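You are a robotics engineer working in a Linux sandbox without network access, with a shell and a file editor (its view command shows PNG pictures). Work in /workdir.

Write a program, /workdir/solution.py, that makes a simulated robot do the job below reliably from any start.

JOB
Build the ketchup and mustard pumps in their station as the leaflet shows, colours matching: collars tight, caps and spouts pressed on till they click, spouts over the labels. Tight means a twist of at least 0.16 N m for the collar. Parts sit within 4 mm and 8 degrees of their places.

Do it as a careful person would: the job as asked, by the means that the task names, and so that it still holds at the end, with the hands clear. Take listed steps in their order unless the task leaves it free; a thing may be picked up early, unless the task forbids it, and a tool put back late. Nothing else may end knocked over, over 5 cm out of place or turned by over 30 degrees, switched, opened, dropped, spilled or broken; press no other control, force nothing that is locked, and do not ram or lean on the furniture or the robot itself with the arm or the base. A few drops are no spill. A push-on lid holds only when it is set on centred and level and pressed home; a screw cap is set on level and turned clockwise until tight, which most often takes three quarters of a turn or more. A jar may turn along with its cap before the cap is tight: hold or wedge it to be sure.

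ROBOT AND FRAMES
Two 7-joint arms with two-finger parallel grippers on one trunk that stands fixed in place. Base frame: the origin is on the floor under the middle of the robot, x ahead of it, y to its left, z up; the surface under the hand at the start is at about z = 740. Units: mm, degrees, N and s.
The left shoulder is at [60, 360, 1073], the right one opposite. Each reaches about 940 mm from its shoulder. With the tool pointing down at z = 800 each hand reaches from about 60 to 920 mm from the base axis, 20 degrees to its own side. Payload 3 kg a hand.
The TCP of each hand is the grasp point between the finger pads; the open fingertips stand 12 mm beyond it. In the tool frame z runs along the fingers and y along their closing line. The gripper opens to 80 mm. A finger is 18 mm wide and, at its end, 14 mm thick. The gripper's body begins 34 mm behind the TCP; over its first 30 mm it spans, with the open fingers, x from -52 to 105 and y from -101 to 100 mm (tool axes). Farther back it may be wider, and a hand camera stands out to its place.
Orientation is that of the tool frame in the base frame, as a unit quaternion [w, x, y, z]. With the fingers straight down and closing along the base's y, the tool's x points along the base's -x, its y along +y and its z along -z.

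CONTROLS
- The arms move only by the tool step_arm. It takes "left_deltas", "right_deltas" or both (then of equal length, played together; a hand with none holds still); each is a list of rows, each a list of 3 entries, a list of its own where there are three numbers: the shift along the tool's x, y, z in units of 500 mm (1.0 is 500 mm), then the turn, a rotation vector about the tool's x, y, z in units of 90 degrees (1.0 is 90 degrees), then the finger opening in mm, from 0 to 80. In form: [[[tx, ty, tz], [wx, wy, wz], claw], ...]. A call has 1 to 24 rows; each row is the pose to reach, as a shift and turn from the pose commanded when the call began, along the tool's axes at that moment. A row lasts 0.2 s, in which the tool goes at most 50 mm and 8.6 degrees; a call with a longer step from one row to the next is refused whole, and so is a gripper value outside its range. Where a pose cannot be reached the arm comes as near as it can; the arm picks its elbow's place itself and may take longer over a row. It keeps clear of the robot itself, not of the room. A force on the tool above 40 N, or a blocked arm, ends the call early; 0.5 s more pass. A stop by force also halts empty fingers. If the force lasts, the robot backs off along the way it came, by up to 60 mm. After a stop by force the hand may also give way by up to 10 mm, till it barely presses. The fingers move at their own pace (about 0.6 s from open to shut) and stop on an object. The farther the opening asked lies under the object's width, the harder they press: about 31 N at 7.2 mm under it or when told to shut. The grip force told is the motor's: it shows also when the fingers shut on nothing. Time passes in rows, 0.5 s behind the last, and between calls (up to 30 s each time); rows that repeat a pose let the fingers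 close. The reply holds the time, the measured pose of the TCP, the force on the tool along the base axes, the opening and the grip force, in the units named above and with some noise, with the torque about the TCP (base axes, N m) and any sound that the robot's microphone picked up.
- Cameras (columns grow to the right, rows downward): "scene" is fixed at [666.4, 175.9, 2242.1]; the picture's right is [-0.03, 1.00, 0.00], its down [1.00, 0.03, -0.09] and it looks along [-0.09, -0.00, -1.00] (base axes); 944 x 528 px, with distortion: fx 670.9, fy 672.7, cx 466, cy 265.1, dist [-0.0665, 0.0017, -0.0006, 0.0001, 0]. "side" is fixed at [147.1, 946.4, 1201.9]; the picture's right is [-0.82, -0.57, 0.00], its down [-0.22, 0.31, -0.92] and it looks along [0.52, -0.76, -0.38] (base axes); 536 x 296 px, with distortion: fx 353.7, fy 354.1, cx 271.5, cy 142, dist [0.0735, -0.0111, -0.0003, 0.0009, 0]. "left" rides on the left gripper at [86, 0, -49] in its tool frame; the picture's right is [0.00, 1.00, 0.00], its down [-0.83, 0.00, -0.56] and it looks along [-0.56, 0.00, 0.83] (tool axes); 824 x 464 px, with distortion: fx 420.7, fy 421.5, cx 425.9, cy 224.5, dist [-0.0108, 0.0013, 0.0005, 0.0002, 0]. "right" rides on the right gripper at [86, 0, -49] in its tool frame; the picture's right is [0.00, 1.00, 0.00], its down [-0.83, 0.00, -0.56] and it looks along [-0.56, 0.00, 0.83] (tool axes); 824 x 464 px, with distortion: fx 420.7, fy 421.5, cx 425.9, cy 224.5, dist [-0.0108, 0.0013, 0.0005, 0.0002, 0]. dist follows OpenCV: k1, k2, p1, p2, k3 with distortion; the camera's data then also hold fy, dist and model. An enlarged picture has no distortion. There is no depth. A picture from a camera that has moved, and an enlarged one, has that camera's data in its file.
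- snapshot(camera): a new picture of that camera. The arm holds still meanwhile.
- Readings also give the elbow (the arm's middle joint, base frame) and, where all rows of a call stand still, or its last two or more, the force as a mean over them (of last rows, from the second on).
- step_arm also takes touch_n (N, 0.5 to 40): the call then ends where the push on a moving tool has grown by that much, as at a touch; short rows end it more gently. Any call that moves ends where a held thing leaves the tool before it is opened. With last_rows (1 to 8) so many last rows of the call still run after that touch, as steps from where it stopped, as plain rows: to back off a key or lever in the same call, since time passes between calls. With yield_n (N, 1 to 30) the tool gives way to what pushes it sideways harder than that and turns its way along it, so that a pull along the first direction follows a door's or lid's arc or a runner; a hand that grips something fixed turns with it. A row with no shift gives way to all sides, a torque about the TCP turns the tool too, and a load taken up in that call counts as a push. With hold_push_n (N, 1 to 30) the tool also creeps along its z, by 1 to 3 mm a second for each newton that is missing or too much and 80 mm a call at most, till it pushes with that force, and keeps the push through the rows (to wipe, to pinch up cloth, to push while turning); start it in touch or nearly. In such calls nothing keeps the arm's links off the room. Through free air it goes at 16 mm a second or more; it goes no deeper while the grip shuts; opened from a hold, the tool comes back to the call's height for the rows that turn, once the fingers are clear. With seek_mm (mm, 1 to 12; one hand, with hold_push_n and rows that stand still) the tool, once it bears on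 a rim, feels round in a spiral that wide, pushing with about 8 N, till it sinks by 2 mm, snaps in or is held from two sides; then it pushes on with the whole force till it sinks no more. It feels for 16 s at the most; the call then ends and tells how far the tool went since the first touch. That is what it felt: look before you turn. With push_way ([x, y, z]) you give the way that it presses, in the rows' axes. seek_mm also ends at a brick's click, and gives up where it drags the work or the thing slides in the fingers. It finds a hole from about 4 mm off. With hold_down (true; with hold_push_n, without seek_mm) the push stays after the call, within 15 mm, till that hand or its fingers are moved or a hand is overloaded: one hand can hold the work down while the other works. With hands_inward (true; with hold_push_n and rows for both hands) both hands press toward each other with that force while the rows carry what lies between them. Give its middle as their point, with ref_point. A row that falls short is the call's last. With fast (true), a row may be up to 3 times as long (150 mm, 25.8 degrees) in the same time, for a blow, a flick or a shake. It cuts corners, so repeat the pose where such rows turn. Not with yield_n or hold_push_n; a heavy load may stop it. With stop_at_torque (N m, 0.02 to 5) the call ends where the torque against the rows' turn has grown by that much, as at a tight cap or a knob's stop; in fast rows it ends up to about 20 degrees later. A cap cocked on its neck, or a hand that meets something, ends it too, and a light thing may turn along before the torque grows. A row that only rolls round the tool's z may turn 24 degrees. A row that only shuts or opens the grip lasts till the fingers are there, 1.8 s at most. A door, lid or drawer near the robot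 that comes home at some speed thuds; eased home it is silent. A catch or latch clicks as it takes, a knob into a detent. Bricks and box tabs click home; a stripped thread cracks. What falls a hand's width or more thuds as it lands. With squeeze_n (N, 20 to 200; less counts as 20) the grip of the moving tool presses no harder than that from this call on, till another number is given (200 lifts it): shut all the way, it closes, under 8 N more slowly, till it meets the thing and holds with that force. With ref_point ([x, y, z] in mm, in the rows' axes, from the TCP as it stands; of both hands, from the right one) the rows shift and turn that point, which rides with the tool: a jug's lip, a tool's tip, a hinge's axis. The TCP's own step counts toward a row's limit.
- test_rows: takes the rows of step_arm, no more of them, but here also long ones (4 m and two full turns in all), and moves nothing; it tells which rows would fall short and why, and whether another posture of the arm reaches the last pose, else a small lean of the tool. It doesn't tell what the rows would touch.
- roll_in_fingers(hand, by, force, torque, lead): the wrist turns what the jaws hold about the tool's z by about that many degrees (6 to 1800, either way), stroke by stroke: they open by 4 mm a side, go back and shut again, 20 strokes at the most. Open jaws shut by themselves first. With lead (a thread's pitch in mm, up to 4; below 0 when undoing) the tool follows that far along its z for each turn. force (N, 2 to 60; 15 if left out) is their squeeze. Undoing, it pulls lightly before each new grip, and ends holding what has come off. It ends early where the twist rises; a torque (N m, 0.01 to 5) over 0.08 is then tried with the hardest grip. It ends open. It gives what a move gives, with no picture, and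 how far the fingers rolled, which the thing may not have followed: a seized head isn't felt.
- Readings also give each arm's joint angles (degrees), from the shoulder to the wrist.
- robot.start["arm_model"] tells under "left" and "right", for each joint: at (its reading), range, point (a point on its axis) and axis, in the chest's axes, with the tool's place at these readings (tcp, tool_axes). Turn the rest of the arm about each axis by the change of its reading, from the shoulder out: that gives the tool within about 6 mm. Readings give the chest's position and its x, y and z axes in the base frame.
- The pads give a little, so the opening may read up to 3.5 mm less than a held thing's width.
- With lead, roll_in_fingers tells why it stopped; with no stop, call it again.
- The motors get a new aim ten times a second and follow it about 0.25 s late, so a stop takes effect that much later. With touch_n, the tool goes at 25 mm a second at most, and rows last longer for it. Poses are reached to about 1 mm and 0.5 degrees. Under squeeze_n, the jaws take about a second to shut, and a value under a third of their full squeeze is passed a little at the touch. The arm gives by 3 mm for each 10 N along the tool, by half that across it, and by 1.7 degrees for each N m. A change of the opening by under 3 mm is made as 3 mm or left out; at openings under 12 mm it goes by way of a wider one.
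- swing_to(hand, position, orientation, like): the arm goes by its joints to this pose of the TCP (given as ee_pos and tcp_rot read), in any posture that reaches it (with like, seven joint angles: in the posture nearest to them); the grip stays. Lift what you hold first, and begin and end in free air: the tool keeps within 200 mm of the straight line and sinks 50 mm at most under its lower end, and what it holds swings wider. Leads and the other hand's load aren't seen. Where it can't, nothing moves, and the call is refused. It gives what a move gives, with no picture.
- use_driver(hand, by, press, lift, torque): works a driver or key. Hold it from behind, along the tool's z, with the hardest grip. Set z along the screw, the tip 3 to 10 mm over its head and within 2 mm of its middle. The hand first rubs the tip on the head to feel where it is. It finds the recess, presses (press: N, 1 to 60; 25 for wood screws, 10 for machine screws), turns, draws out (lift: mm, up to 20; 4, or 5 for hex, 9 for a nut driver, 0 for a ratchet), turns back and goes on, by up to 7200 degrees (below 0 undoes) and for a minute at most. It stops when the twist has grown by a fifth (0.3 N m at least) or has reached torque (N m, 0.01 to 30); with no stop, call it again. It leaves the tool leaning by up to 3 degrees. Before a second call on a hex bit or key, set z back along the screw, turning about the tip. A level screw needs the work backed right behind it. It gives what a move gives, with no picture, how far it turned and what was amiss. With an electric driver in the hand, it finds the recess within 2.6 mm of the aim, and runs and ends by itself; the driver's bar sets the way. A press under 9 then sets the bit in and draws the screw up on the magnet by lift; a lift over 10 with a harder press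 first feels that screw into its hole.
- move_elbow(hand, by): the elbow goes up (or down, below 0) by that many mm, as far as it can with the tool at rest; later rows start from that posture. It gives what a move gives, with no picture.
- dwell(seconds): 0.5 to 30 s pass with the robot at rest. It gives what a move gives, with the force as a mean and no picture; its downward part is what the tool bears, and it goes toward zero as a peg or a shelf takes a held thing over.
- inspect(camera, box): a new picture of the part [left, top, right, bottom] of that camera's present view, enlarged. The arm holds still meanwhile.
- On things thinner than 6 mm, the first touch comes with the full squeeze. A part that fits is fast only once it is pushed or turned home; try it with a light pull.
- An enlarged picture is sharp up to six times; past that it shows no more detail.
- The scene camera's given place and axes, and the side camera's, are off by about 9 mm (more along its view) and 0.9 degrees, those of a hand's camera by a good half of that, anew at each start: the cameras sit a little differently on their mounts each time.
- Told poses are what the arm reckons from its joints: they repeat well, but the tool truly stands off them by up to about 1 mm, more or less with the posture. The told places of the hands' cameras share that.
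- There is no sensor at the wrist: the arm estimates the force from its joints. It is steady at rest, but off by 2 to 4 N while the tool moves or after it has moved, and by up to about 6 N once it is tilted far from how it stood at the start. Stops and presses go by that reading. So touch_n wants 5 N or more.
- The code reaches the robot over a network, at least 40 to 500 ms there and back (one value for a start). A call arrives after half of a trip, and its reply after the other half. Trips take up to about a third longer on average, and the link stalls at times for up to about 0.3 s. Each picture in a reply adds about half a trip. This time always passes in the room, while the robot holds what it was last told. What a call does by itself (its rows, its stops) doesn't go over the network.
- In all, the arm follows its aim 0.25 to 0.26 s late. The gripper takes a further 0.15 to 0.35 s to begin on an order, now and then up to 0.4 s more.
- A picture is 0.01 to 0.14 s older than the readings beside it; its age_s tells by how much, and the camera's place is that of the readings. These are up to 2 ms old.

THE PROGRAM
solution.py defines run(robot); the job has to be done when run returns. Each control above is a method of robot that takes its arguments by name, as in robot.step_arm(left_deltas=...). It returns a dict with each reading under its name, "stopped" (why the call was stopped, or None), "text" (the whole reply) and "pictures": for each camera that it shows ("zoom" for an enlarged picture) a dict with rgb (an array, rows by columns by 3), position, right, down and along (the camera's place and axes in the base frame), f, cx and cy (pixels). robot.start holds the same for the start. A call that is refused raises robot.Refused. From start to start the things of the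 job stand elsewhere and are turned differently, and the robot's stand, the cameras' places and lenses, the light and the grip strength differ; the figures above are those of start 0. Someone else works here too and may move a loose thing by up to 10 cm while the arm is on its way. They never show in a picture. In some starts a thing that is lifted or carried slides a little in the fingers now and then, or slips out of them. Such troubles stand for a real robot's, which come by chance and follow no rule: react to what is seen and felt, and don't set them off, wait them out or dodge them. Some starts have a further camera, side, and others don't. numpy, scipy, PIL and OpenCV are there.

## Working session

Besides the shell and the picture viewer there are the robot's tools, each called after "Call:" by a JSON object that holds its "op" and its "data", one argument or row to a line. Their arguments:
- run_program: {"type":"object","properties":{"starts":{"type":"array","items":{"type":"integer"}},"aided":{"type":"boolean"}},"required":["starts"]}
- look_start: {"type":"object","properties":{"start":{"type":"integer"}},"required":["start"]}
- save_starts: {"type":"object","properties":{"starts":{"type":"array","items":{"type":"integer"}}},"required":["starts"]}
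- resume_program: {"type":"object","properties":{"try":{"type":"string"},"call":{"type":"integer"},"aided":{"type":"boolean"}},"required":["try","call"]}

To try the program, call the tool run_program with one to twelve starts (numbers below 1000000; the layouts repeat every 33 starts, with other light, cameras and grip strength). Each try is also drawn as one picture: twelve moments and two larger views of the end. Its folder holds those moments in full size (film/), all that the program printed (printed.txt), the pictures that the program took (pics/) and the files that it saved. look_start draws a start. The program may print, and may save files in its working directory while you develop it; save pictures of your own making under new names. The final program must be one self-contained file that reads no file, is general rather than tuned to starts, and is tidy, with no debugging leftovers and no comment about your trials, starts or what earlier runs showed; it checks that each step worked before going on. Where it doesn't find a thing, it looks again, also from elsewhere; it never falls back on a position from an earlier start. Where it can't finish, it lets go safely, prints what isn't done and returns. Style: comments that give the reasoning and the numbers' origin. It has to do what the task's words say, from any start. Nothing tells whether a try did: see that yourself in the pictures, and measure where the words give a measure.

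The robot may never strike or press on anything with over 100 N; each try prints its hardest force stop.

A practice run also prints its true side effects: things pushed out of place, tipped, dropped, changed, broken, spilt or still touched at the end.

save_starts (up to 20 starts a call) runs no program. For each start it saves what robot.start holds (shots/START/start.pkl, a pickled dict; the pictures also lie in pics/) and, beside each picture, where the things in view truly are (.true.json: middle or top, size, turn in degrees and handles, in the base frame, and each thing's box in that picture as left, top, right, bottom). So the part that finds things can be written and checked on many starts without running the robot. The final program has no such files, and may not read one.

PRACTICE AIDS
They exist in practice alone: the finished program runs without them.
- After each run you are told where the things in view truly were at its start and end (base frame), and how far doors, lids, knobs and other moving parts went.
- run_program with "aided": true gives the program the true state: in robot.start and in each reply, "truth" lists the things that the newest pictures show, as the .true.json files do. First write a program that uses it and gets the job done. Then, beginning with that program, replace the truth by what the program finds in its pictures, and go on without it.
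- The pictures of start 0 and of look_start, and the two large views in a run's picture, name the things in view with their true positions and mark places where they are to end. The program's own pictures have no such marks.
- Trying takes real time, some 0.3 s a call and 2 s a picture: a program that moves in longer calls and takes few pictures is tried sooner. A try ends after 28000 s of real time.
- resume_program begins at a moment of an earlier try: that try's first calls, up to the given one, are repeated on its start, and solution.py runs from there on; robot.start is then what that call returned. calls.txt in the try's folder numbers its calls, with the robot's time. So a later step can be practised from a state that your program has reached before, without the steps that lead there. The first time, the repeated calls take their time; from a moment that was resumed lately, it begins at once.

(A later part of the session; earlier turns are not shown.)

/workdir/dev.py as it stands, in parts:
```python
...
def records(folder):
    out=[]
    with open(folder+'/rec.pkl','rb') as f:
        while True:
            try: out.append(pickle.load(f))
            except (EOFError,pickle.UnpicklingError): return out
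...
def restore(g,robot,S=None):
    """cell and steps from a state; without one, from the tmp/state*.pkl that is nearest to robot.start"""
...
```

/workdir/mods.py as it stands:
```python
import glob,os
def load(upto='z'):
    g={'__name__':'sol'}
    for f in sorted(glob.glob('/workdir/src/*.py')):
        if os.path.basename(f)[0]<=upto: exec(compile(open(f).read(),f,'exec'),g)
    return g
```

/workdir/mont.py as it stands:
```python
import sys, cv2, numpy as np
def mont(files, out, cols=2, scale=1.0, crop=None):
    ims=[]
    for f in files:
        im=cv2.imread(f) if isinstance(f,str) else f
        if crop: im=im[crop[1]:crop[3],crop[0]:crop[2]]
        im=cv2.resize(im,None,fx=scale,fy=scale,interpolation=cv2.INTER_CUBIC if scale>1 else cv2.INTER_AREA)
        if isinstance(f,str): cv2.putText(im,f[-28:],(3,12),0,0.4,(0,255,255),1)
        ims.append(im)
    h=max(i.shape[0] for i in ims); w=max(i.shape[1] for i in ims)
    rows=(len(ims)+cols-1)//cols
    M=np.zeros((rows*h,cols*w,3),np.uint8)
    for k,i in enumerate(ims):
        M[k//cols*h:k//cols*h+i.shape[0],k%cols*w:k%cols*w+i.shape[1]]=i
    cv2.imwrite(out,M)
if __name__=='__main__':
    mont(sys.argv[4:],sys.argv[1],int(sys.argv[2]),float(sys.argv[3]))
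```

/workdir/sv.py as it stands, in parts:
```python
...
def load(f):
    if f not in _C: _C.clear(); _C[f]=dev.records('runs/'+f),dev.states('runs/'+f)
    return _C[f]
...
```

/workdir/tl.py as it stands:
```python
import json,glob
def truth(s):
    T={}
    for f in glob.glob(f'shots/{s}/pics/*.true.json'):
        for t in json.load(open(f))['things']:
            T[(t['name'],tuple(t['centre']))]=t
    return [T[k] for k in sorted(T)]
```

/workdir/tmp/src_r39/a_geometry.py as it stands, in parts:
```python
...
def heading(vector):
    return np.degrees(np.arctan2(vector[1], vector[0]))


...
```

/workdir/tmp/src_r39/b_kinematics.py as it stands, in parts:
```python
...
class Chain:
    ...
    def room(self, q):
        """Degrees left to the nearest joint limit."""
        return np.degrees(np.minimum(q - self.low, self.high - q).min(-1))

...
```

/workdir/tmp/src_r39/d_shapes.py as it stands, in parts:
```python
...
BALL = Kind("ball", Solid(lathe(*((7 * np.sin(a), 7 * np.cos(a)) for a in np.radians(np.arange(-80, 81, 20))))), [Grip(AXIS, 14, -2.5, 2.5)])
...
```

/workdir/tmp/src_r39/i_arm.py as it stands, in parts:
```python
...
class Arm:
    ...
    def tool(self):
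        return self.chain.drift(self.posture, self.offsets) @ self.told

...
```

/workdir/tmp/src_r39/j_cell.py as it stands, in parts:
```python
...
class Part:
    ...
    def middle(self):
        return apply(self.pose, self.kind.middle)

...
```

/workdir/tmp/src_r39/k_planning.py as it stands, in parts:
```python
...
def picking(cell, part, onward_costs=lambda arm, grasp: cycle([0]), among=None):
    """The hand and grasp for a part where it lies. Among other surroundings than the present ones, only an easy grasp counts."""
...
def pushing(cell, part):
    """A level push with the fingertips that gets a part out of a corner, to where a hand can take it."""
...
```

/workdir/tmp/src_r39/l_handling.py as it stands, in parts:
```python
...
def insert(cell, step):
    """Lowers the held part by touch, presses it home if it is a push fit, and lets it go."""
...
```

```bash
cd /workdir && cat src/j_cell.py src/j_steps.py src/m_tidying.py; cat tmp/lg.sh tmp/tr.py
```

```text
# ----------------------------------------------------------------------------------------------
# The work cell: what is where, and the looks that find it out.
# ----------------------------------------------------------------------------------------------

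# Tool poses for the left arm's survey (x, y, z, azimuth, lean, roll); the right arm's are their mirror images.
# The first three show the leaflet, whose print serves the calibration. The others were chosen so that each
# spot of the table is seen from several sides, past the racks and the station.
SURVEY = [(690, 60, 1100, 0, -45, -45), (690, 60, 1100, 0, -30, 0), (690, 60, 1100, 0, -45, 45),
          (650, 110, 1050, 90, 0, 0), (450, 150, 1050, 0, 0, 0), (450, 350, 1050, 0, -15, 0), (450, 440, 1130, 0, 0, 0),
          (590, 440, 1050, -45, 0, 0), (660, 150, 1050, -90, -15, 0), (800, 440, 1090, -135, 0, 0),
          (800, 440, 1050, -180, 15, 0), (800, 150, 1130, -180, 15, 0), (660, 150, 1130, -180, 30, 0)]
# No hand gets down to the table farther ahead than this.
FARTHEST = 965


def aimed(place, azimuth, lean):
    """The leaning tool pose, at the height for swings, whose camera looks at the place."""
    camera = leaning((0, 0, CRUISE), azimuth, lean) @ CAMERA
    seen = camera[:3, 3] + camera[:3, 2] * (place[2] - camera[2, 3]) / camera[2, 2]
    return leaning(place - seen + CRUISE * Z, azimuth, lean)


class Part:
    def __init__(self, kind, shade):
        self.kind, self.shade, self.built, self.clicked = kind, shade, False, False
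        # The place is the pose in the holder's tool frame, or in the base frame; None while the part is missing.
        self.place = self.holder = self.grip = self.last_seen = None
        # What went wrong so far: tool poses, places where the part wasn't to be had, and mishaps in its present hold.
        self.failures, self.letdowns, self.fumbles = [], [], 0
        # The tries that are left for getting it out of a tight corner.
        self.to_clear = 0

    def __str__(self):
        return f"{self.shade} {self.kind.name}"

    @property
    def pose(self):
        return self.place if self.holder is None else self.holder.tool @ self.place

    @pose.setter
    def pose(self, T):
        self.place = T if self.holder is None else inverse(self.holder.tool) @ T

    @property
    def middle(self):
        return apply(self.pose, self.kind.middle)

    def letdowns_here(self):
        return sum(np.linalg.norm(place - self.middle) < 8 for place in self.letdowns)

    def lose(self):
        self.place, self.holder, self.last_seen = None, None, self.middle
        self.built, self.clicked, self.fumbles = False, False, 0


class Cell:
    def __init__(self, robot):
        self.robot, self.reading, self.sounds = robot, robot.start, ""
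        self.arms = [Arm(self, side) for side in ("left", "right")]
        self.parts = [Part(kind, colour) for kind in (BODY, SPOUT, PLUNGER, COLLAR, CAP) for colour in COLOURS]
        self.parts += [Part(kind, "steel") for kind in [SPRING] * 2 + [BALL] * 4]
        self.room, self.station, self.station_in_doubt = Solid(box((0, 2000), (-2000, 2000), (0, TABLE))), None, False
        self.tour_offsets = cycle([(0, 25, 0), (-50, -30, 0), (30, 60, 30)])
        # The corners of the part of the table that the hands reach, and the room that is kept free for the station.
        self.low, self.high, self.reserved = None, None, Solid()
        # A gate is the pose from which a hand sets out on a plan. These are arms with gates: the last one, and those that led nowhere.
        self.last_gate, self.dead_ends = (None, None), []

    def part(self, kind, colour):
        return next(part for part in self.parts if part.kind is kind and part.shade == colour)

    def edge_room(self, points):
        """How far the points keep from the table's near edge and from its sides."""
        return min((points[:, :2] - self.low).min(), (self.high[1] - points[:, 1]).min())

    def without_station(self, *without):
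        return sum((part.kind.solid.at(part.pose, part.shade) for part in self.parts if part.pose is not None and part not in without), self.room)

    def solid(self, *without):
        """All that is known, but for the given parts."""
        return self.without_station(*without) + (Solid() if self.station is None else STATION.at(self.station))

    def move_built(self, motion, pump=None):
        """Moves what is built in at that pump's place, or else the station with all in it."""
        for part in self.parts:
            if part.built and (pump is None or np.linalg.norm(part.pose[:2, 3] - pump[:2]) < 60):
                part.pose = motion @ part.pose
        if pump is None:
            self.station = motion @ self.station

    def views_from(self, arm, poses):
        views = []
        for T in poses:
            with suppress(Setback):
                arm.swing(T)
                views.append(arm.look())
        return views

    def tour(self):
        """Views of the whole table; each tour takes them from slightly other places."""
        offset = next(self.tour_offsets)
        return [view for arm in self.arms for view in self.views_from(
            arm, [leaning(np.add([x, arm.outward * y, z], offset), arm.outward * azimuth, lean) @ turn(Z, arm.outward * roll)
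                  for x, y, z, azimuth, lean, roll in SURVEY])]

    def survey(self, views):
        """Calibrates with the views of a tour, and finds all things in them."""
        calibrate(self.arms, views)
        self.low, self.high, self.room = find_furniture(views, (350, -850), (1250, 900))
        self.high[0] = min(self.high[0], FARTHEST)
        self.station = find_station(views, self.low, self.high)
        if self.station is not None:
            self.identify(views, self.low, self.high)

    def identify(self, views, low, high):
        """Seeks the missing parts between these corners. Large kinds come first: they hide the small ones."""
        grid = Grid((*(low - 40), TABLE + 2), (*high, TABLE + (180 if any(part.built for part in self.parts) else 140)), 4)
        for kinds in [BODY], [SPOUT, PLUNGER, COLLAR, CAP], [SPRING], [BALL]:
            for shade in *COLOURS, "steel":
                missing = [part for part in self.parts if part.pose is None and part.kind in kinds and part.shade == shade]
                if missing:
                    # The foot of a spring that was overlooked may have passed for a ball.
                    balls = [part for part in self.parts if part.kind is BALL]
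                    finds = (find_balls(len(missing), views, low, high, self.solid()) if BALL in kinds else
                             find_parts([part.kind for part in missing], shade, views, grid, self.solid(*balls)))
                    for kind, T, share in finds:
                        # A round part is spun till its x is level: so is then a grasp of azimuth 0 or 90.
                        T = T @ turn(Z, heading(T[2]) + 90) if kind.round else T
                        next(part for part in missing if part.kind is kind and part.pose is None).pose = rested(kind, T, 8)
                        log("found", shade, kind.name, T[:3, 3], T[:3, 2] * 100, round(share, 2), truth(kind, T))

    def doubt(self, part):
        """Takes a part off the map. A place that disappoints again and again holds something else."""
        part.letdowns.append(part.middle)
        if part.letdowns_here() == 4:
            self.room += part.kind.solid.at(part.pose)
        part.lose()

    def confirm(self, part, view):
        """Checks in a close view that a part is still there, and corrects its place. One view can't tell the
        distance, least of all to a spring's blurred outline; what counts is the place between the fingers.
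        Where the view tells nothing, the fingers will."""
        kind, known, doubt = part.kind, self.solid(part), 0.15 if part.kind is SPRING else 0.7
        points = outline(view, kind.shown.at(part.pose), 2)[0]
        if not len(points) or telling(view, points, part.shade, known).mean() < (0.9 if kind is BALL else 0.4):
            log("confirm", part, "hidden", truth(kind, part.pose, view.tool))
            return
        if kind is BALL:
            T, share = fit_ball(part.middle, [view], known, 6)
            T = shift(0.7 * (T[:3, 3] - part.middle)) @ part.pose
        else:
            T, share = fit(kind, part.shade, part.pose, [view], leeway((doubt, 2, doubt), 2 * doubt, view.tool), (6, 3, 2), known)
        log("confirm", part, T[:3, 3], round(share, 2), "moved", (apply(T, kind.middle) - part.middle) @ view.tool[:3, :3], truth(kind, T, view.tool))
        if share > (0.3 if part.shade == "steel" else 0.42):
            part.pose = up(T, (part.middle - apply(T, kind.middle))[2])
        # If other views have found the part here again, they are right.
        elif not part.letdowns_here():
            self.doubt(part)
            raise Setback(f"the {part} isn't where it was")

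    def refit_pump(self, colour, views):
        """Refits a pump's plate, which is level and at a known height. Tells whether it shows."""
        body = self.part(BODY, colour)
        T, share = fit(BODY, colour, body.pose, views, leeway((10, 10, 0.4), (0.1, 0.1, 5)), (10, 6, 3, 2), self.solid(body))
        log("pump", colour, T[:3, 3], round(share, 2), "moved", T[:3, 3] - body.pose[:3, 3], round(apart(T, body.pose)[1], 1), truth(BODY, T))
        self.station_in_doubt = share < 0.5
        # A pump has some play in its well; beyond that it is the station that has moved.
        if not self.station_in_doubt:
            self.move_built(T @ inverse(body.pose), None if max(apart(T, body.pose)) > 2 else body.pose[:3, 3])
        return not self.station_in_doubt

    def measure_pump(self, colour, arm):
        """Refits a pump in this hand's view. A hand that leans far back looks past the pump: it goes up for a view
        from above, and comes back."""
        if not self.refit_pump(colour, [arm.look()]):
            T = arm.tool
            arm.rise()
            gate, posture = arm.tool, arm.posture
            if not self.refit_pump(colour, self.view_down(arm, self.part(BODY, colour).middle)):
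                raise Setback(f"the {colour} pump isn't where it was")
            arm.swing(gate, posture)
            arm.descend(T)

    def views_round(self, place):
        """Views of a place from all sides that the nearest empty hand can get to."""
        arm = min(self.arms, key=lambda arm: (arm.load is not None, -arm.outward * place[1]))
        poses = []
        for azimuth in np.arange(75, -226, -60) * arm.outward:
            options = [aimed([*place[:2], TABLE], azimuth, lean) for lean in (0, 15, 30, 45, -15)]
            poses += [T for T in options if arm.postures(T, self.solid())][:1]
        return self.views_from(arm, poses)

    def view_down(self, arm, place):
        """A view from straight above a place: the camera looks 34 degrees aside of the fingers."""
        options = sorted((aimed(place, azimuth, 30) for azimuth in range(0, 360, 30)), key=lambda T: apart(T, arm.tool)[1])
        return self.views_from(arm, islice((T for T in options if arm.postures(T, self.solid())), 1))

    def surroundings(self, place, reach):
        """Views round a place and then of the whole table, each with the corners of what they show."""
        if place is not None:
            place = np.clip(place[:2], self.low, self.high)
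            yield self.views_round(place), np.maximum(place - reach, self.low), np.minimum(place + reach, self.high)
        yield self.tour(), self.low, self.high

    def search(self, part):
        """Looks for a missing part, first round the place where it was last."""
        place, part.last_seen = part.last_seen, None
        for views, low, high in self.surroundings(place, 200):
            self.identify(views, low, high)
            if part.pose is not None:
                break

    def search_station(self):
        for views, low, high in self.surroundings(self.station[:3, 3], 280):
            T = find_station(views, low, high, 0.12)
            if T is not None:
                # The labels may not show in these views, and nobody turns the station round.
                T = min(T, T @ turn(Z, 180), key=lambda T: apart(T, self.station)[1])
                log("station", T[:3, 3], "moved", apart(T, self.station))
                self.move_built(T @ inverse(self.station))
                self.station_in_doubt = False
                return
        raise Setback("the station is nowhere to be seen")
# ----------------------------------------------------------------------------------------------
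# The leaflet's steps.
# ----------------------------------------------------------------------------------------------

# A part waits this far above its entry, and the hand this far back from there, while it looks at the pump.
HOVER, STAND_OFF = 20, 40
# The plunger's rod ends this high above the plate.
ROD_TOP = 67


class Step:
    """A kind's place on one pump. Heights are those of the part's origin above the plate's top.

    entry: where it would strike if it were off centre; release: where the hand lets go; seat: where it ends.
    """

    def __init__(self, colour, name, kind, axis, entry, release, seat):
        self.colour, self.name, self.kind, self.axis = colour, f"{colour} pump's {name}", kind, axis
        self.entry, self.release, self.seat = entry, release, seat
        # The part in work, whether it went missing right over its place, and how far it has been screwed.
        self.part, self.dropped, self.turned = None, False, 0

    def frame(self, cell, height):
        """The part's pose on its way in, at that height."""
        body = cell.part(BODY, self.colour)
        return (body.pose if body.built else cell.station @ shift(WELLS[self.colour], 0, 5)) @ self.axis @ shift(0, 0, height)

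    def settle(self, cell):
        self.part.holder, self.part.place, self.part.built = None, self.frame(cell, self.seat), True


def leaflet_steps():
    # The fingertips reach up to 8 mm past a ball's middle; a spring is guided once 30 mm of it are in the barrel.
    steps = [("body", BODY, AXIS, 85, 0, 0),
             ("barrel ball", BALL, BARREL, NECK + 10, NECK + 10, -77),
             ("spring", SPRING, BARREL, NECK + 35, NECK + 5, -43),
             ("plunger", PLUNGER, BARREL, NECK, -8, -8),
             ("collar", COLLAR, BARREL, ROD_TOP, NECK, 12),
             ("cap", CAP, BARREL, ROD_TOP, 55, 55),
             ("outlet ball", BALL, OUTLET, NECK + 10, NECK + 10, 7),
             ("spout", SPOUT, OUTLET, NECK, 3.5, 3.5)]
    return [Step(colour, *step) for step in steps for colour in COLOURS]
# ----------------------------------------------------------------------------------------------
# Making room. A part that lies in a tight corner is laid on a free patch before the pumps grow in the way.
# ----------------------------------------------------------------------------------------------

# The wall between the station's wells is this thick.
PARTITION = 32


def costs_in_turn(cell):
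    """For each small part, the cost of an easy grasp when its turn has come."""
    places, costs = [part.place for part in cell.parts], {}
    for step in leaflet_steps():
        step.part = choose_part(cell, step)
        if step.kind is not BODY and step.part.pose is not None:
            plan = picking(cell, step.part, among=cell.solid(step.part))
            costs[step.part] = plan.cost if plan else np.inf
        step.settle(cell)
    for part, place in zip(cell.parts, places):
        part.place, part.built = place, False
    return costs


def blockers(cell, part):
    """The nearest small loose part without which a hand could get at this one, if there is any."""
    loose = [other for other in cell.parts if other is not part and other.kind is not BODY and other.pose is not None]
    loose.sort(key=lambda other: np.linalg.norm(other.middle - part.middle))
    return list(islice((other for other in loose[:3] if picking(cell, part, among=cell.solid(part, other))), 1))


def station_detour(cell, stuck, hemmed):
    """If the station blocks a stuck part: a place a little nearer to the robot where it doesn't, the parts that
    can then be had with ease, and the parts in its way."""
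    def easy_cost(part, station, without):
        plan = picking(cell, part, among=cell.without_station(*without) + station)
        return plan.cost if plan else 10

    def trial(T):
        swept = np.vstack([apply(P, skin) for P in between(home, T, 10, 10)])
        yield 0 if furniture.distances(swept).min() > least else np.inf
        in_way = [part for part in cell.parts if part.pose is not None and part.kind.solid.at(part.pose).distances(swept).min() < 8]
        yield sum(5 if part.kind is BODY else 1 for part in in_way)
        yield from (easy_cost(part, STATION.at(T), hemmed + in_way) for part in behind)
        yield Plan(home=home, aside=T, behind=behind, in_way=in_way)

    home, skin, furniture = cell.station, STATION.skin(10), cell.room.only(cell.room.high[:, 2] > TABLE)
    behind = [part for part in hemmed if stuck and easy_cost(part, Solid(), hemmed) < 10 == easy_cost(part, STATION.at(home), hemmed)]
    # The station may stand close by a rack to begin with.
    least = min(4, furniture.distances(apply(home, skin)).min() - 0.5)
    shifts = product((-30, -50, -70), range(-60, 61, 20)) if set(behind) & set(stuck) else []
    return cheapest((np.hypot(x, y) / 60, trial(shift(x, y, 0) @ home)) for x, y in shifts)


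def clearing_plan(cell):
    """The parts to be laid elsewhere, in their order, and the station's detour if it needs one. A part is stuck if
    the hand would brush something on its way to it."""
    hemmed, stuck = [], []
    for part, later in costs_in_turn(cell).items():
        if later > 3:
            now = plan.cost if (plan := picking(cell, part)) else np.inf
            log("hemmed", part, part.middle, round(later, 1), round(now, 1))
            if now > 7:
                first = blockers(cell, part)
                hemmed, stuck = [*first, *hemmed, part], stuck + [part] * (not first)
            elif later > now + 1:
                hemmed.append(part)
    if detour := station_detour(cell, stuck, hemmed):
        log("detour", detour.aside[:3, 3] - detour.home[:3, 3], round(detour.cost, 1), *detour.in_way)
        hemmed, cell.reserved = detour.in_way + hemmed, STATION.at(detour.home) + STATION.at(detour.aside)
    for part in hemmed:
        part.to_clear = 3
    return hemmed, detour


def clear_away(cell, hemmed, in_work=None):
    """Lays the hemmed-in parts on free patches, as far as they can be got at. What a setback has left of that, in
    a hand or astray, comes first."""
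    for part in cell.parts:
        if part is not in_work and part.holder:
            set_down(cell, part)
        elif part is not in_work and part.pose is None and part.last_seen is not None:
            cell.search(part)
    for part in hemmed:
        if part.to_clear and part is not in_work and not part.built and part.pose is not None and (plan := picking(cell, part)):
            part.to_clear -= 1
            pick(cell, part, plan)
            part.to_clear = 0
            set_down(cell, part)


def move_station(cell, goal):
    """Carries the empty station there by its partition, just clear of the table, and finds it again."""
    def trial(arm, T):
        yield awkwardness(arm, T, []) + crowding(solid, [T, *way_in(T)], opening)
        cost, posture = arm.reach(ways := [arm.way_out(T), [T, motion @ T]], solid)
        yield cost
        yield Plan(arm=arm, tool=T, gate=ways[0][-1], posture=posture)

    if apart(cell.station, goal)[0] < 3:
        return
    solid, motion, opening = cell.solid(), goal @ inverse(cell.station), PARTITION + 2 * TAKING
    plan = cheapest((0, trial(arm, cell.station @ leaning((0, 0, -10), azimuth, lean)))
                    for arm, azimuth, lean in product(cell.arms, (90, -90), (0, 10, -10)))
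    if plan is None:
        raise Setback("no hand gets at the station")
    arm, T, cell.station_in_doubt = plan.arm, plan.tool, True
    arm.swing(plan.gate, plan.posture)
    arm.opening = opening
    arm.descend(up(T, 30))
    arm.feel_way(T)
    arm.set_fingers(0)
    if abs(arm.gap - PARTITION + 1) > 3:
        raise Setback("the fingers got no hold of the station")
    # The arm gives by 3 mm for each 10 N that it bears.
    arm.play([P for A, B in pairwise([T, up(T, 10), up(motion @ T, 10), motion @ T]) for P in between(A, B, 5, 5)])
    arm.let_go()
    cell.station = goal
    cell.search_station()
    if apart(cell.station, goal)[0] > 4:
        raise Setback("the station isn't where it should be")


def clear_behind_station(cell, detour):
    """Moves the station aside, lays the parts that it blocked elsewhere, and puts it back."""
    if any(part.to_clear for part in detour.behind):
        clear_away(cell, detour.in_way)
        move_station(cell, detour.aside)
    # The parts may block each other.
    clear_away(cell, 2 * detour.behind)
    move_station(cell, detour.home)
#!/bin/bash
# lg.sh run start from to [all]
awk -v a=$3 -v b=$4 '{n=substr($1,2)+0; if($1 ~ /^\[/) cur=n; if(cur>=a && cur<=b) print}' runs/$1_start$2/log.txt | if [ -z "$5" ]; then grep -vE "(swing_to|dwell|step_arm|turned)"; else grep -v dwell | sed -E 's/; the commanded pose[^;]*//; s/stopped in row/STOP/; s/the force on the tool changed by as much as was asked/touch/; s/step_arm //'; fi | cut -c1-${W:-200}
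import sys; sys.path.insert(0,'/workdir')
import dev,numpy as np
f,a,b,name=sys.argv[1],int(sys.argv[2]),int(sys.argv[3]),sys.argv[4]; near=np.array(eval(sys.argv[5])) if len(sys.argv)>5 else None
rec=dev.records('/workdir/runs/'+f); last=None; out=[]
for k in range(a,min(b+1,len(rec))):
    r=rec[k][2]
    if isinstance(r,str): continue
    C=[t for t in r.get('truth',[]) if name in t['name']]
    if near is not None and C: C=[min(C,key=lambda t:np.linalg.norm(t['centre'][:len(near)]-near))]
    s=' '.join(f"{[int(v) for v in t['centre']]} y{t.get('yaw')} t{t.get('tilt')}" for t in C)
    if s and s!=last: out.append(f'{k}:{s}'); last=s
print(' | '.join(out))
```

```bash
cd /workdir && grep -n -i -E "ball|PUSH|SETDOWN" runs/039_start156/log.txt | cut -c1-220 | head -90
```

```text
68:[81 130s] found steel ball [ 877.  -113.6  747. ] [  0.   0. 100.] 0.78 ERR [-0.  -1.6  0. ] tilt 0/0
69:[81 130s] found steel ball [601.4 262.  747. ] [  0.   0. 100.] 0.71 ERR [ 1.4 -1.   0. ] tilt 0/0
70:[81 130s] found steel ball [561.  243.9 747. ] [  0.   0. 100.] 0.67 ERR [ 1.  -0.1  0. ] tilt 0/0
71:[81 130s] found steel ball [687.7 561.1 755. ] [  0.   0. 100.] 0.65 ERR [ 1.7 -0.9  0. ] tilt 0/0
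72:[81 130s] hemmed steel ball [ 877.  -113.6  747. ] inf 12.2
75:[81 130s] PICK steel ball right cost 12.2 lean 22 rel 22 [ 0.  -0.2  8.7] 14 -3.5
79:[85 167s] confirm steel ball [ 877.6 -113.7  747. ] 0.59 moved [0.6 0.1 0.2] ERR [0.4 1.7 0.2] tilt 0/0
82:[87 173s] PRINT red pump's body: the right hand got no hold of the steel ball
94:[102 202s] found steel ball [ 877.4 -113.3  747. ] [  0.   0. 100.] 0.71 ERR [ 0.4 -1.3  0. ] tilt 0/0
103:[109 251s] SETDOWN yellow spout [ 604.  -146.   776.7] 3.1
158:[164 397s] SETDOWN red cap [ 664.  -116.   778.7] 3.8
193:[201 488s] PICK steel ball right cost 7.8 lean 23 rel 23 [-0.  -0.5  8.9] 14 -3.5
197:[205 506s] confirm steel ball [ 876.4 -112.5  747. ] 0.61 moved [ 1.   0.8 -0.4] ERR [ 0.6 -0.5 -0.2] tilt 0/0
200:[207 509s] PRINT yellow pump's body: the right hand got no hold of the steel ball
212:[222 533s] found steel ball [ 877.5 -113.2  747. ] [  0.   0. 100.] 0.69 ERR [ 0.5 -1.2  0. ] tilt 0/0
213:[222 533s] PICK steel ball right cost 10.7 lean 22 rel 22 [ 0.  -0.4  8.7] 14 -3.5
217:[226 558s] confirm steel ball [ 877.8 -113.5  747. ] 0.58 moved [0.3 0.3 0.1] ERR [0.6 1.5 0.3] tilt 0/0
220:[228 564s] SETDOWN steel ball [ 634.  -176.   762.5] 4.3
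241:[254 617s] found steel ball [ 637.5 -174.2  755. ] [  0.   0. 100.] 0.53 ERR [-0.5  0.8  0. ] tilt 0/20
292:[306 761s] PICK steel ball left cost 0.9 lean 6 rel 6 [0.7 0.4 7.5] 14 0.8
298:[312 774s] confirm steel ball [686.9 561.2 755. ] 0.49 moved [-0.5  0.6 -0. ] ERR [ 1.1 -0.4  0.1] tilt 0/0
306:[319 788s] carried steel ball ERR [ 0.5 -0.6 -2.2] tilt 0/6
313:[325 796s] PLACED steel ball heard: thud  ERR [ 2.1  0.1 -0.2] tilt 0/60
314:[325 796s] PICK steel ball left cost 0.8 lean 6 rel 6 [-0.2 -0.8  7.5] 14 0.8
319:[330 804s] confirm steel ball [559.4 246.5 747. ] 0.0 moved [2.2 2.1 0.2] ERR [ 34.7 -26.4   3.9] tilt 0/0
320:[330 804s] PRINT yellow pump's barrel ball: the steel ball isn't where it was
334:[349 837s] found steel ball [732.7 307.  747. ] [  0.   0. 100.] 0.71 ERR [1.7 0.  0. ] tilt 0/34
335:[349 837s] PICK steel ball left cost 1.8 lean 36 rel 36 [-0.  -0.   9.3] 14 0.8
339:[353 852s] confirm steel ball [600.7 262.1 747. ] 0.6 moved [-0.4  0.4 -0.3] ERR [0.9 0.1 0.7] tilt 0/0
347:[360 866s] carried steel ball ERR [-0.3 -0.3  0.3] tilt 0/36
354:[366 874s] PLACED steel ball heard: thud  ERR [ 2.1 -0.5 -0.9] tilt 0/101
778:[743 1729s] PRINT red pump's outlet ball: no hand gets at the steel ball
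793:[763 1782s] found steel ball [732.1 306.6 747. ] [  0.   0. 100.] 0.73 ERR [ 1.1 -0.4  0. ] tilt 0/34
794:[763 1782s] PRINT red pump's outlet ball: no hand gets at the steel ball
808:[782 1849s] found steel ball [732.3 306.4 747. ] [  0.   0. 100.] 0.78 ERR [ 1.3 -0.6  0. ] tilt 0/34
809:[782 1849s] PICK steel ball left cost 1.5 lean 6 rel 6 [0.6 0.6 7.5] 14 0.8
813:[786 1865s] confirm steel ball [ 638.5 -175.   755. ] 0.45 moved [-1.3  0.2  0.1] ERR [-0.3  0.4  0. ] tilt 0/20
821:[793 1881s] carried steel ball ERR [-0.7  0.  -0.3] tilt 0/21
828:[799 1889s] PLACED steel ball   ERR [ 1.8 -1.5 -0.4] tilt 0/38
832:[803 1894s] PRINT yellow pump's outlet ball: no hand gets at the steel ball
846:[822 1957s] found steel ball [732.3 306.7 747. ] [  0.   0. 100.] 0.73 ERR [ 1.3 -0.3  0. ] tilt 0/34
847:[822 1957s] PRINT yellow pump's outlet ball: no hand gets at the steel ball
910:[913 2151s] PRINT yellow pump's outlet ball: the steel ball is nowhere to be seen
959:[984 2285s] PRINT yellow pump's outlet ball: the steel ball is nowhere to be seen
```

```bash
cd /workdir && W=170 tmp/lg.sh 039 156 314 353 all | head -50; python tmp/tr.py 039_start156 300 353 ball [650,280]; cat tmp/s54.py; cat tmp/vw.py; ls runs/039_start156 | head
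```

```text
[314 779s] left [686.9 561.5 763.3] F [0.8 1.4 1.2] M [-24.  -2. -12.] gap 12.2 
[315 782s] left [ 685.8  561.9 1039.5] F [ 2.   0.2 -0.2] M [  2.  13. -23.] gap 12.2 
[316 785s] left swing_to [ 717.7  228.5 1040.1] F [ 0.3  0.9 -0.6] M [-20. -11. -17.] gap 11.7 
[317 786s] left [718.8 228.2 937.5] F [0.2 0.7 0.5] M [-14.   9. -15.] gap 11.6 
[319 788s] pump red [702.1 227.5 839.8] 0.84 moved [ 0.3 -0.1  0. ] 0.0 ERR [ 1.1 -0.5  0.3] tilt 0/0 yaw -88/-88.0
[319 788s] carried steel ball ERR [ 0.5 -0.6 -2.2] tilt 0/6
[320 790s] left [719.  228.1 885.8] F [ 0.4  0.2 -0.3] M [ -2.  -9. -26.] gap 11.7 
[321 791s] left [717.8 228.4 876.5] F [0.6 0.7 0.1] M [  0.  -3. -14.] gap 11.7 
[321 791s] excess 0.4
[322 793s] left [717.8 228.6 876.1] F [0.6 0.9 0.4] M [ -9.  -6. -11.] gap 20.7  heard: thud
[323 794s] left [718.2 228.3 931.2] F [1.6 0.1 0.2] M [ -6.  -5. -45.] gap 20.7 
[325 796s] PLACED steel ball heard: thud  ERR [ 2.1  0.1 -0.2] tilt 0/60
[325 796s] PICK steel ball left cost 0.8 lean 6 rel 6 [-0.2 -0.8  7.5] 14 0.8
[326 798s] left [ 718.1  228.1 1039.9] F [ 1.1 -0.5 -0.9] M [  7.  -5. -14.] gap 20.7 
[327 800s] left swing_to [ 567.4  242.3 1039.6] F [ 0.8  0.  -0.6] M [ 11. -11.  -4.] gap 20.7 
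[328 803s] left [566.6 241.2 809.4] F [1.3 0.5 0.1] M [  5.  -1. -16.] gap 23.6 
[330 804s] confirm steel ball [559.4 246.5 747. ] 0.0 moved [2.2 2.1 0.2] ERR [ 34.7 -26.4   3.9] tilt 0/0
[330 804s] PRINT yellow pump's barrel ball: the steel ball isn't where it was
[331 807s] left [ 565.7  241.9 1039.9] F [0.6 0.9 0.8] M [-1. -6. -7.] gap 23.6 
[332 811s] left swing_to [ 522.6   99.9 1039.7] F [ 1.4  0.5 -0.2] M [  7.  -4. -21.] gap 23.6 
[335 816s] left swing_to [ 417.1  205.6 1040.4] F [0.  0.5 0.1] M [-5.  1. -7.] gap 23.6 
[338 821s] left swing_to [ 455.5  349.9 1039.7] F [1.  1.9 0.3] M [-16.  12.  -8.] gap 23.6 
[341 826s] left swing_to [ 599.3  388.  1040.5] F [0.  0.7 0.1] M [ -9.  -6. -12.] gap 23.6 
[344 830s] left swing_to [ 705.4  282.7 1040.3] F [1.1 0.3 1. ] M [-23.   4. -18.] gap 23.6 
[347 835s] left swing_to [ 667.   139.  1039.9] F [0.7 0.  0. ] M [ -7.   5. -32.] gap 23.6 
[349 837s] found steel ball [732.7 307.  747. ] [  0.   0. 100.] 0.71 ERR [1.7 0.  0. ] tilt 0/34
[349 837s] PICK steel ball left cost 1.8 lean 36 rel 36 [-0.  -0.   9.3] 14 0.8
[350 848s] left swing_to [ 578.7  285.7 1040.4] F [-0.3  1.3 -1. ] M [  5.  14. -14.] gap 23.6 
[351 850s] left [578.6 283.6 800.5] F [ 0.8 -1.3 -0.6] M [ 0. 25. -7.] gap 23.6 
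[353 852s] confirm steel ball [600.7 262.1 747. ] 0.6 moved [-0.4  0.4 -0.3] ERR [0.9 0.1 0.7] tilt 0/0
300:[600, 263, 747] y79.0 t0
import sys; sys.path.insert(0,'.')
from sv import *
for f,k,l in list(grep('038','PICK \w+ collar'))[:20:2]:
    rec,S=load(f)
    cell,steps=dev.restore(G,None,dict(S[k],start=rec[0][2]))
    col=l.split()[3]; st=next(s for s in steps if s.kind is COLLAR and s.colour==col); st.part=cell.part(COLLAR,col)
    if st.part.pose is None or not cell.part(PLUNGER,col).built: continue
    p=picking(cell,st.part,planner_for(cell,st).onward_costs); print(f,l[12:75],'->',p.arm.side,round(p.cost,1),round(lean_of(p.grasp.tool)),p.grasp.tool[:3,3])
import sys; sys.path.insert(0,'.')
import dev,cv2,numpy as np
from mont import mont
f=sys.argv[1]; rec=dev.records('runs/'+f); ims=[]
for k in map(int,sys.argv[2:]):
    while rec[k][0]!='snapshot': k+=1
    p=list(dev.unpack(rec[k][2])['pictures'].values())[0]; im=p['rgb'][...,::-1].copy(); cv2.putText(im,str(k),(5,25),0,0.8,(0,255,0),2); ims.append(im)
while len(ims)%2 and len(ims)>1: ims.append(0*ims[0])
cv2.imwrite('tmp/m.png',np.vstack([np.hstack(ims[i:i+2]) for i in range(0,len(ims),2)]))
calls.txt
film
film.png
log.txt
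pics
printed.txt
rec.pkl
solution.py
states.pkl
```

```bash
cd /workdir && python tmp/vw.py 039_start156 330 334 346 349 && cat > tmp/s55.py <<'E'
import sys; sys.path.insert(0,'.')
from sv import *
import time
rec,S=load('039_start156')
for k in (349,763):
    kk=min(S,key=lambda q:abs(q-k)); print(kk)
    cell,steps=dev.restore(G,None,dict(S[kk],start=rec[0][2]))
    print([ (str(p),None if p.pose is None else p.middle.round(), p.built) for p in cell.parts if p.kind is BALL])
    print('station',cell.station[:3,3].round(),heading(cell.station[:,0]))
    b=[p for p in cell.parts if p.kind is BALL and p.pose is not None and abs(p.middle[0]-732)<5 and not p.built]
    if not b: continue
    b=b[0]
    t=time.time(); p=picking(cell,b); print('pick',p and (p.cost,p.least),time.time()-t)
    t=time.time(); p=pushing(cell,b); print('push',p and (p.cost,p.tool[:3,3],p.end[:3,3]),time.time()-t)
print(np.c_[cell.room.low,cell.room.high].round())
E
python tmp/s55.py
```

```text
349
[('steel ball', array([ 637., -174.,  755.]), False), ('steel ball', array([601., 262., 747.]), False), ('steel ball', array([733., 307., 747.]), False), ('steel ball', array([719., 228., 763.]), True)]
station [704. 161. 835.] -87.80739403866657
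pick None 20.079691171646118
push None 72.0726306438446
763
[('steel ball', array([ 637., -174.,  755.]), False), ('steel ball', array([726.,  96., 762.]), True), ('steel ball', None, False), ('steel ball', array([721., 227., 763.]), True)]
station [704. 161. 835.] -87.80739403866657
[[  888.   -35.   740.  1147.   414.  1025.]
 [  556.   324.   740.   836.   564.   748.]
 [  715.   438.   748.   827.   443.   837.]
 [  715.   543.   748.   827.   548.   837.]
 [  582.   356.   748.   600.   372.   752.]
 [  642.   356.   748.   660.   372.   752.]
 [  714.   362.   748.   728.   375.   764.]
 [  774.   352.   748.   808.   386.   758.]
 [  640.   502.   748.   662.   524.   760.]
 [  556.  -266.   740.   836.   -26.   748.]
 [  715.  -145.   748.   827.  -140.   837.]
 [  715.  -250.   748.   827.  -245.   837.]
 [  582.   -74.   748.   599.   -57.   752.]
 [  642.   -75.   748.   659.   -58.   752.]
 [  714.   -77.   748.   727.   -64.   764.]
 [  774.   -88.   748.   808.   -54.   758.]
 [  640.  -227.   748.   662.  -205.   760.]
 [  489. -2000.     0.  2000.  2000.   740.]
 [  998.  -506.   740.  1188.  -306.   900.]
 [  998.   569.   740.  1188.   804.   850.]
 [ 1188. -2000.     0.  2000.  2000.  2000.]
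 [  494. -2000.     0.  2000.  -516.  2000.]
 [  494.   814.     0.  2000.  2000.   940.]]
```

View /workdir/tmp/m.png

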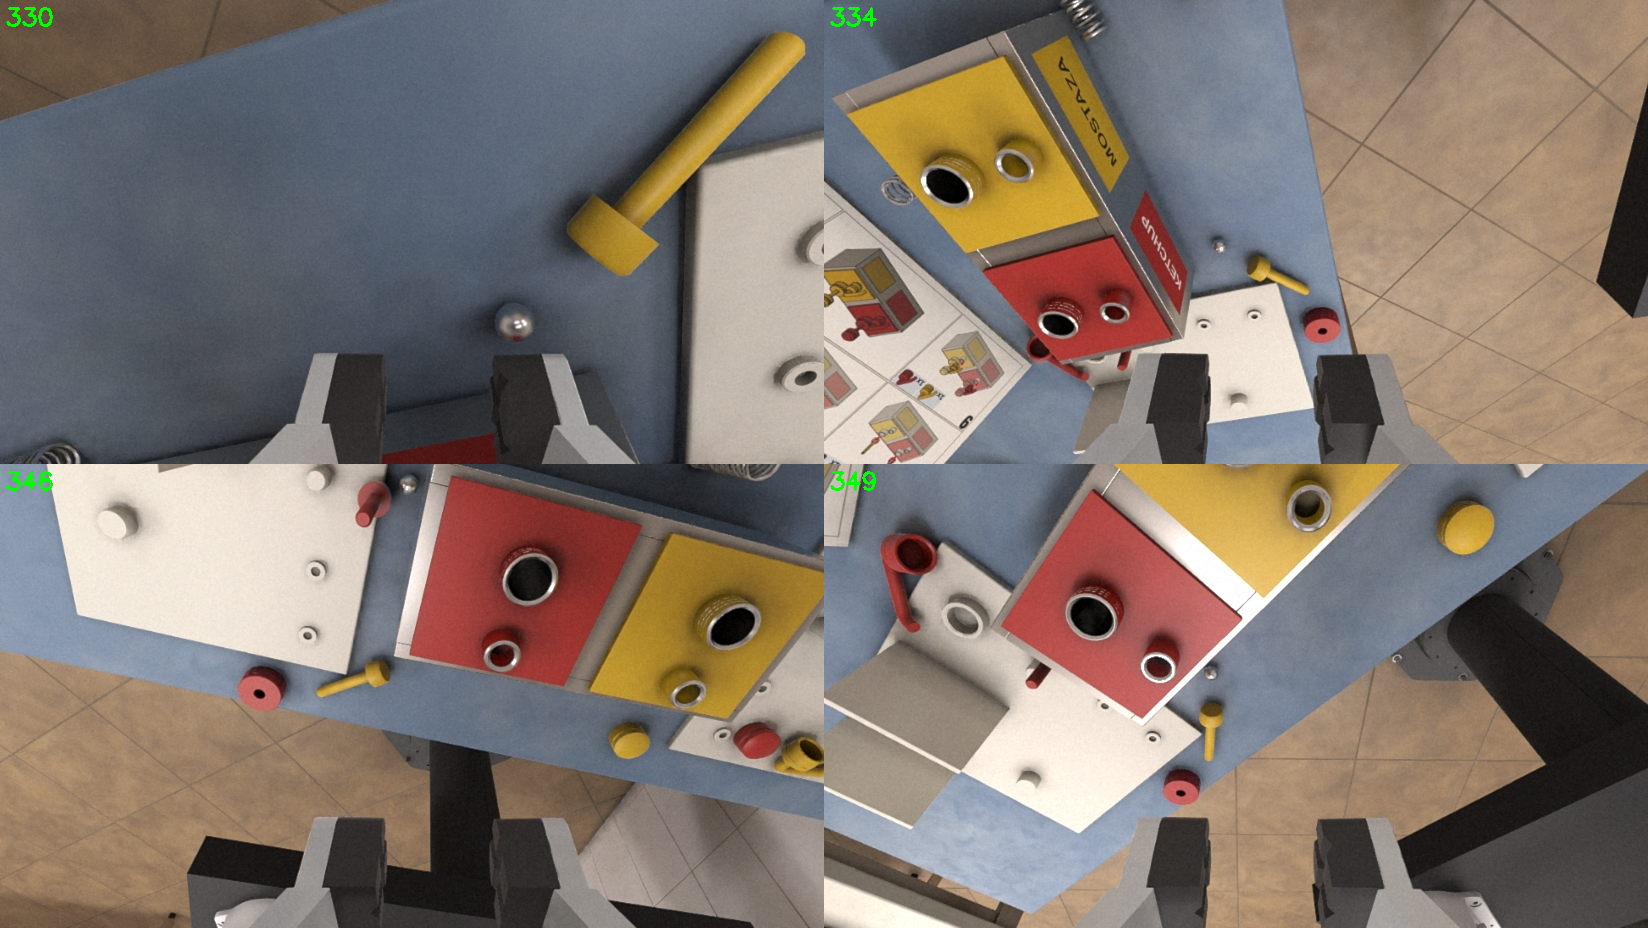

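```bash
cd /workdir && python - <<'E'
import sys; sys.path.insert(0,'/workdir')
import dev,numpy as np
rec=dev.records('/workdir/runs/039_start156'); last=None
for k in range(0,352):
    r=rec[k][2]
    if isinstance(r,str): continue
    C=[[int(v) for v in t['centre']] for t in r.get('truth',[]) if 'ball' in t['name'] and 150<t['centre'][1]<400]
    if C and C!=last: print(k,round(r.get('time',0)),C); last=C
E
W=150 tmp/lg.sh 039 156 100 300 | grep -vE "found|confirm|carried|held" | head -50
```

```text
0 0 [[560, 244, 747], [600, 263, 747]]
199 485 [[587, 279, 747], [600, 263, 747]]
200 487 [[730, 307, 747], [600, 263, 747]]
201 488 [[731, 307, 747], [600, 263, 747]]
316 785 [[731, 307, 747], [719, 229, 1030], [600, 263, 747]]
317 786 [[731, 307, 747], [720, 229, 927], [600, 263, 747]]
318 788 [[731, 307, 747], [720, 229, 926], [600, 263, 747]]
320 790 [[731, 307, 747], [720, 229, 876], [600, 263, 747]]
321 791 [[731, 307, 747], [719, 229, 866], [600, 263, 747]]
322 793 [[731, 307, 747], [717, 228, 763], [600, 263, 747]]
[102 202s] PICK yellow spout left cost 5.7 lean 27 rel 66 [ 7.3 -0.7 20. ] 30 -3.5
[109 251s] SETDOWN yellow spout [ 604.  -146.   776.7] 3.1
[136 305s] PICK red body left cost 0.4 lean 0 rel 0 [ 0.  17.  15.5] 31 0.8
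[148 335s] spin 0.78 [-0.3 -0.1 -0.1] ERR [ 1.5 -0.9 -0.4] tilt 0/0 yaw -88/-88.0
[151 344s] excess -0.9
[155 348s] PLACED red body   ERR [ 0.8 -0.6  0.5] tilt 0/0 yaw -88/-88.0
[157 350s] pump red [701.7 227.6 839.7] 0.84 moved [-0.1  0.2 -0.3] 0.1 ERR [ 0.7 -0.4  0.2] tilt 0/0 yaw -88/-88.0
[157 350s] PICK red cap left cost 4.8 lean 34 rel 34 [ 0.2 -8.  19.7] 36 -3.5
[164 397s] SETDOWN red cap [ 664.  -116.   778.7] 3.8
[191 458s] PICK yellow body right cost 1.2 lean 15 rel 15 [-0.3 16.  19.4] 31 0.8
[199 485s] PRINT yellow pump's body: the yellow body slipped out of the right hand
[201 488s] PICK steel ball right cost 7.8 lean 23 rel 23 [-0.  -0.5  8.9] 14 -3.5
[207 509s] PRINT yellow pump's body: the right hand got no hold of the steel ball
[222 533s] PICK steel ball right cost 10.7 lean 22 rel 22 [ 0.  -0.4  8.7] 14 -3.5
[228 564s] SETDOWN steel ball [ 634.  -176.   762.5] 4.3
[273 660s] PICK yellow body left cost 6.5 lean 11 rel 165 [  0.   17.  -62.8] 30 0.8
[279 699s] HANDOVER yellow body rel 15 [-0.3 16.  19.4]
[297 746s] spin 0.79 [ 0.4 -0.5  0.3] ERR [ 0.5 -0.6 -0.7] tilt 0/2 yaw -88/-88.0
[300 754s] excess -0.9
```

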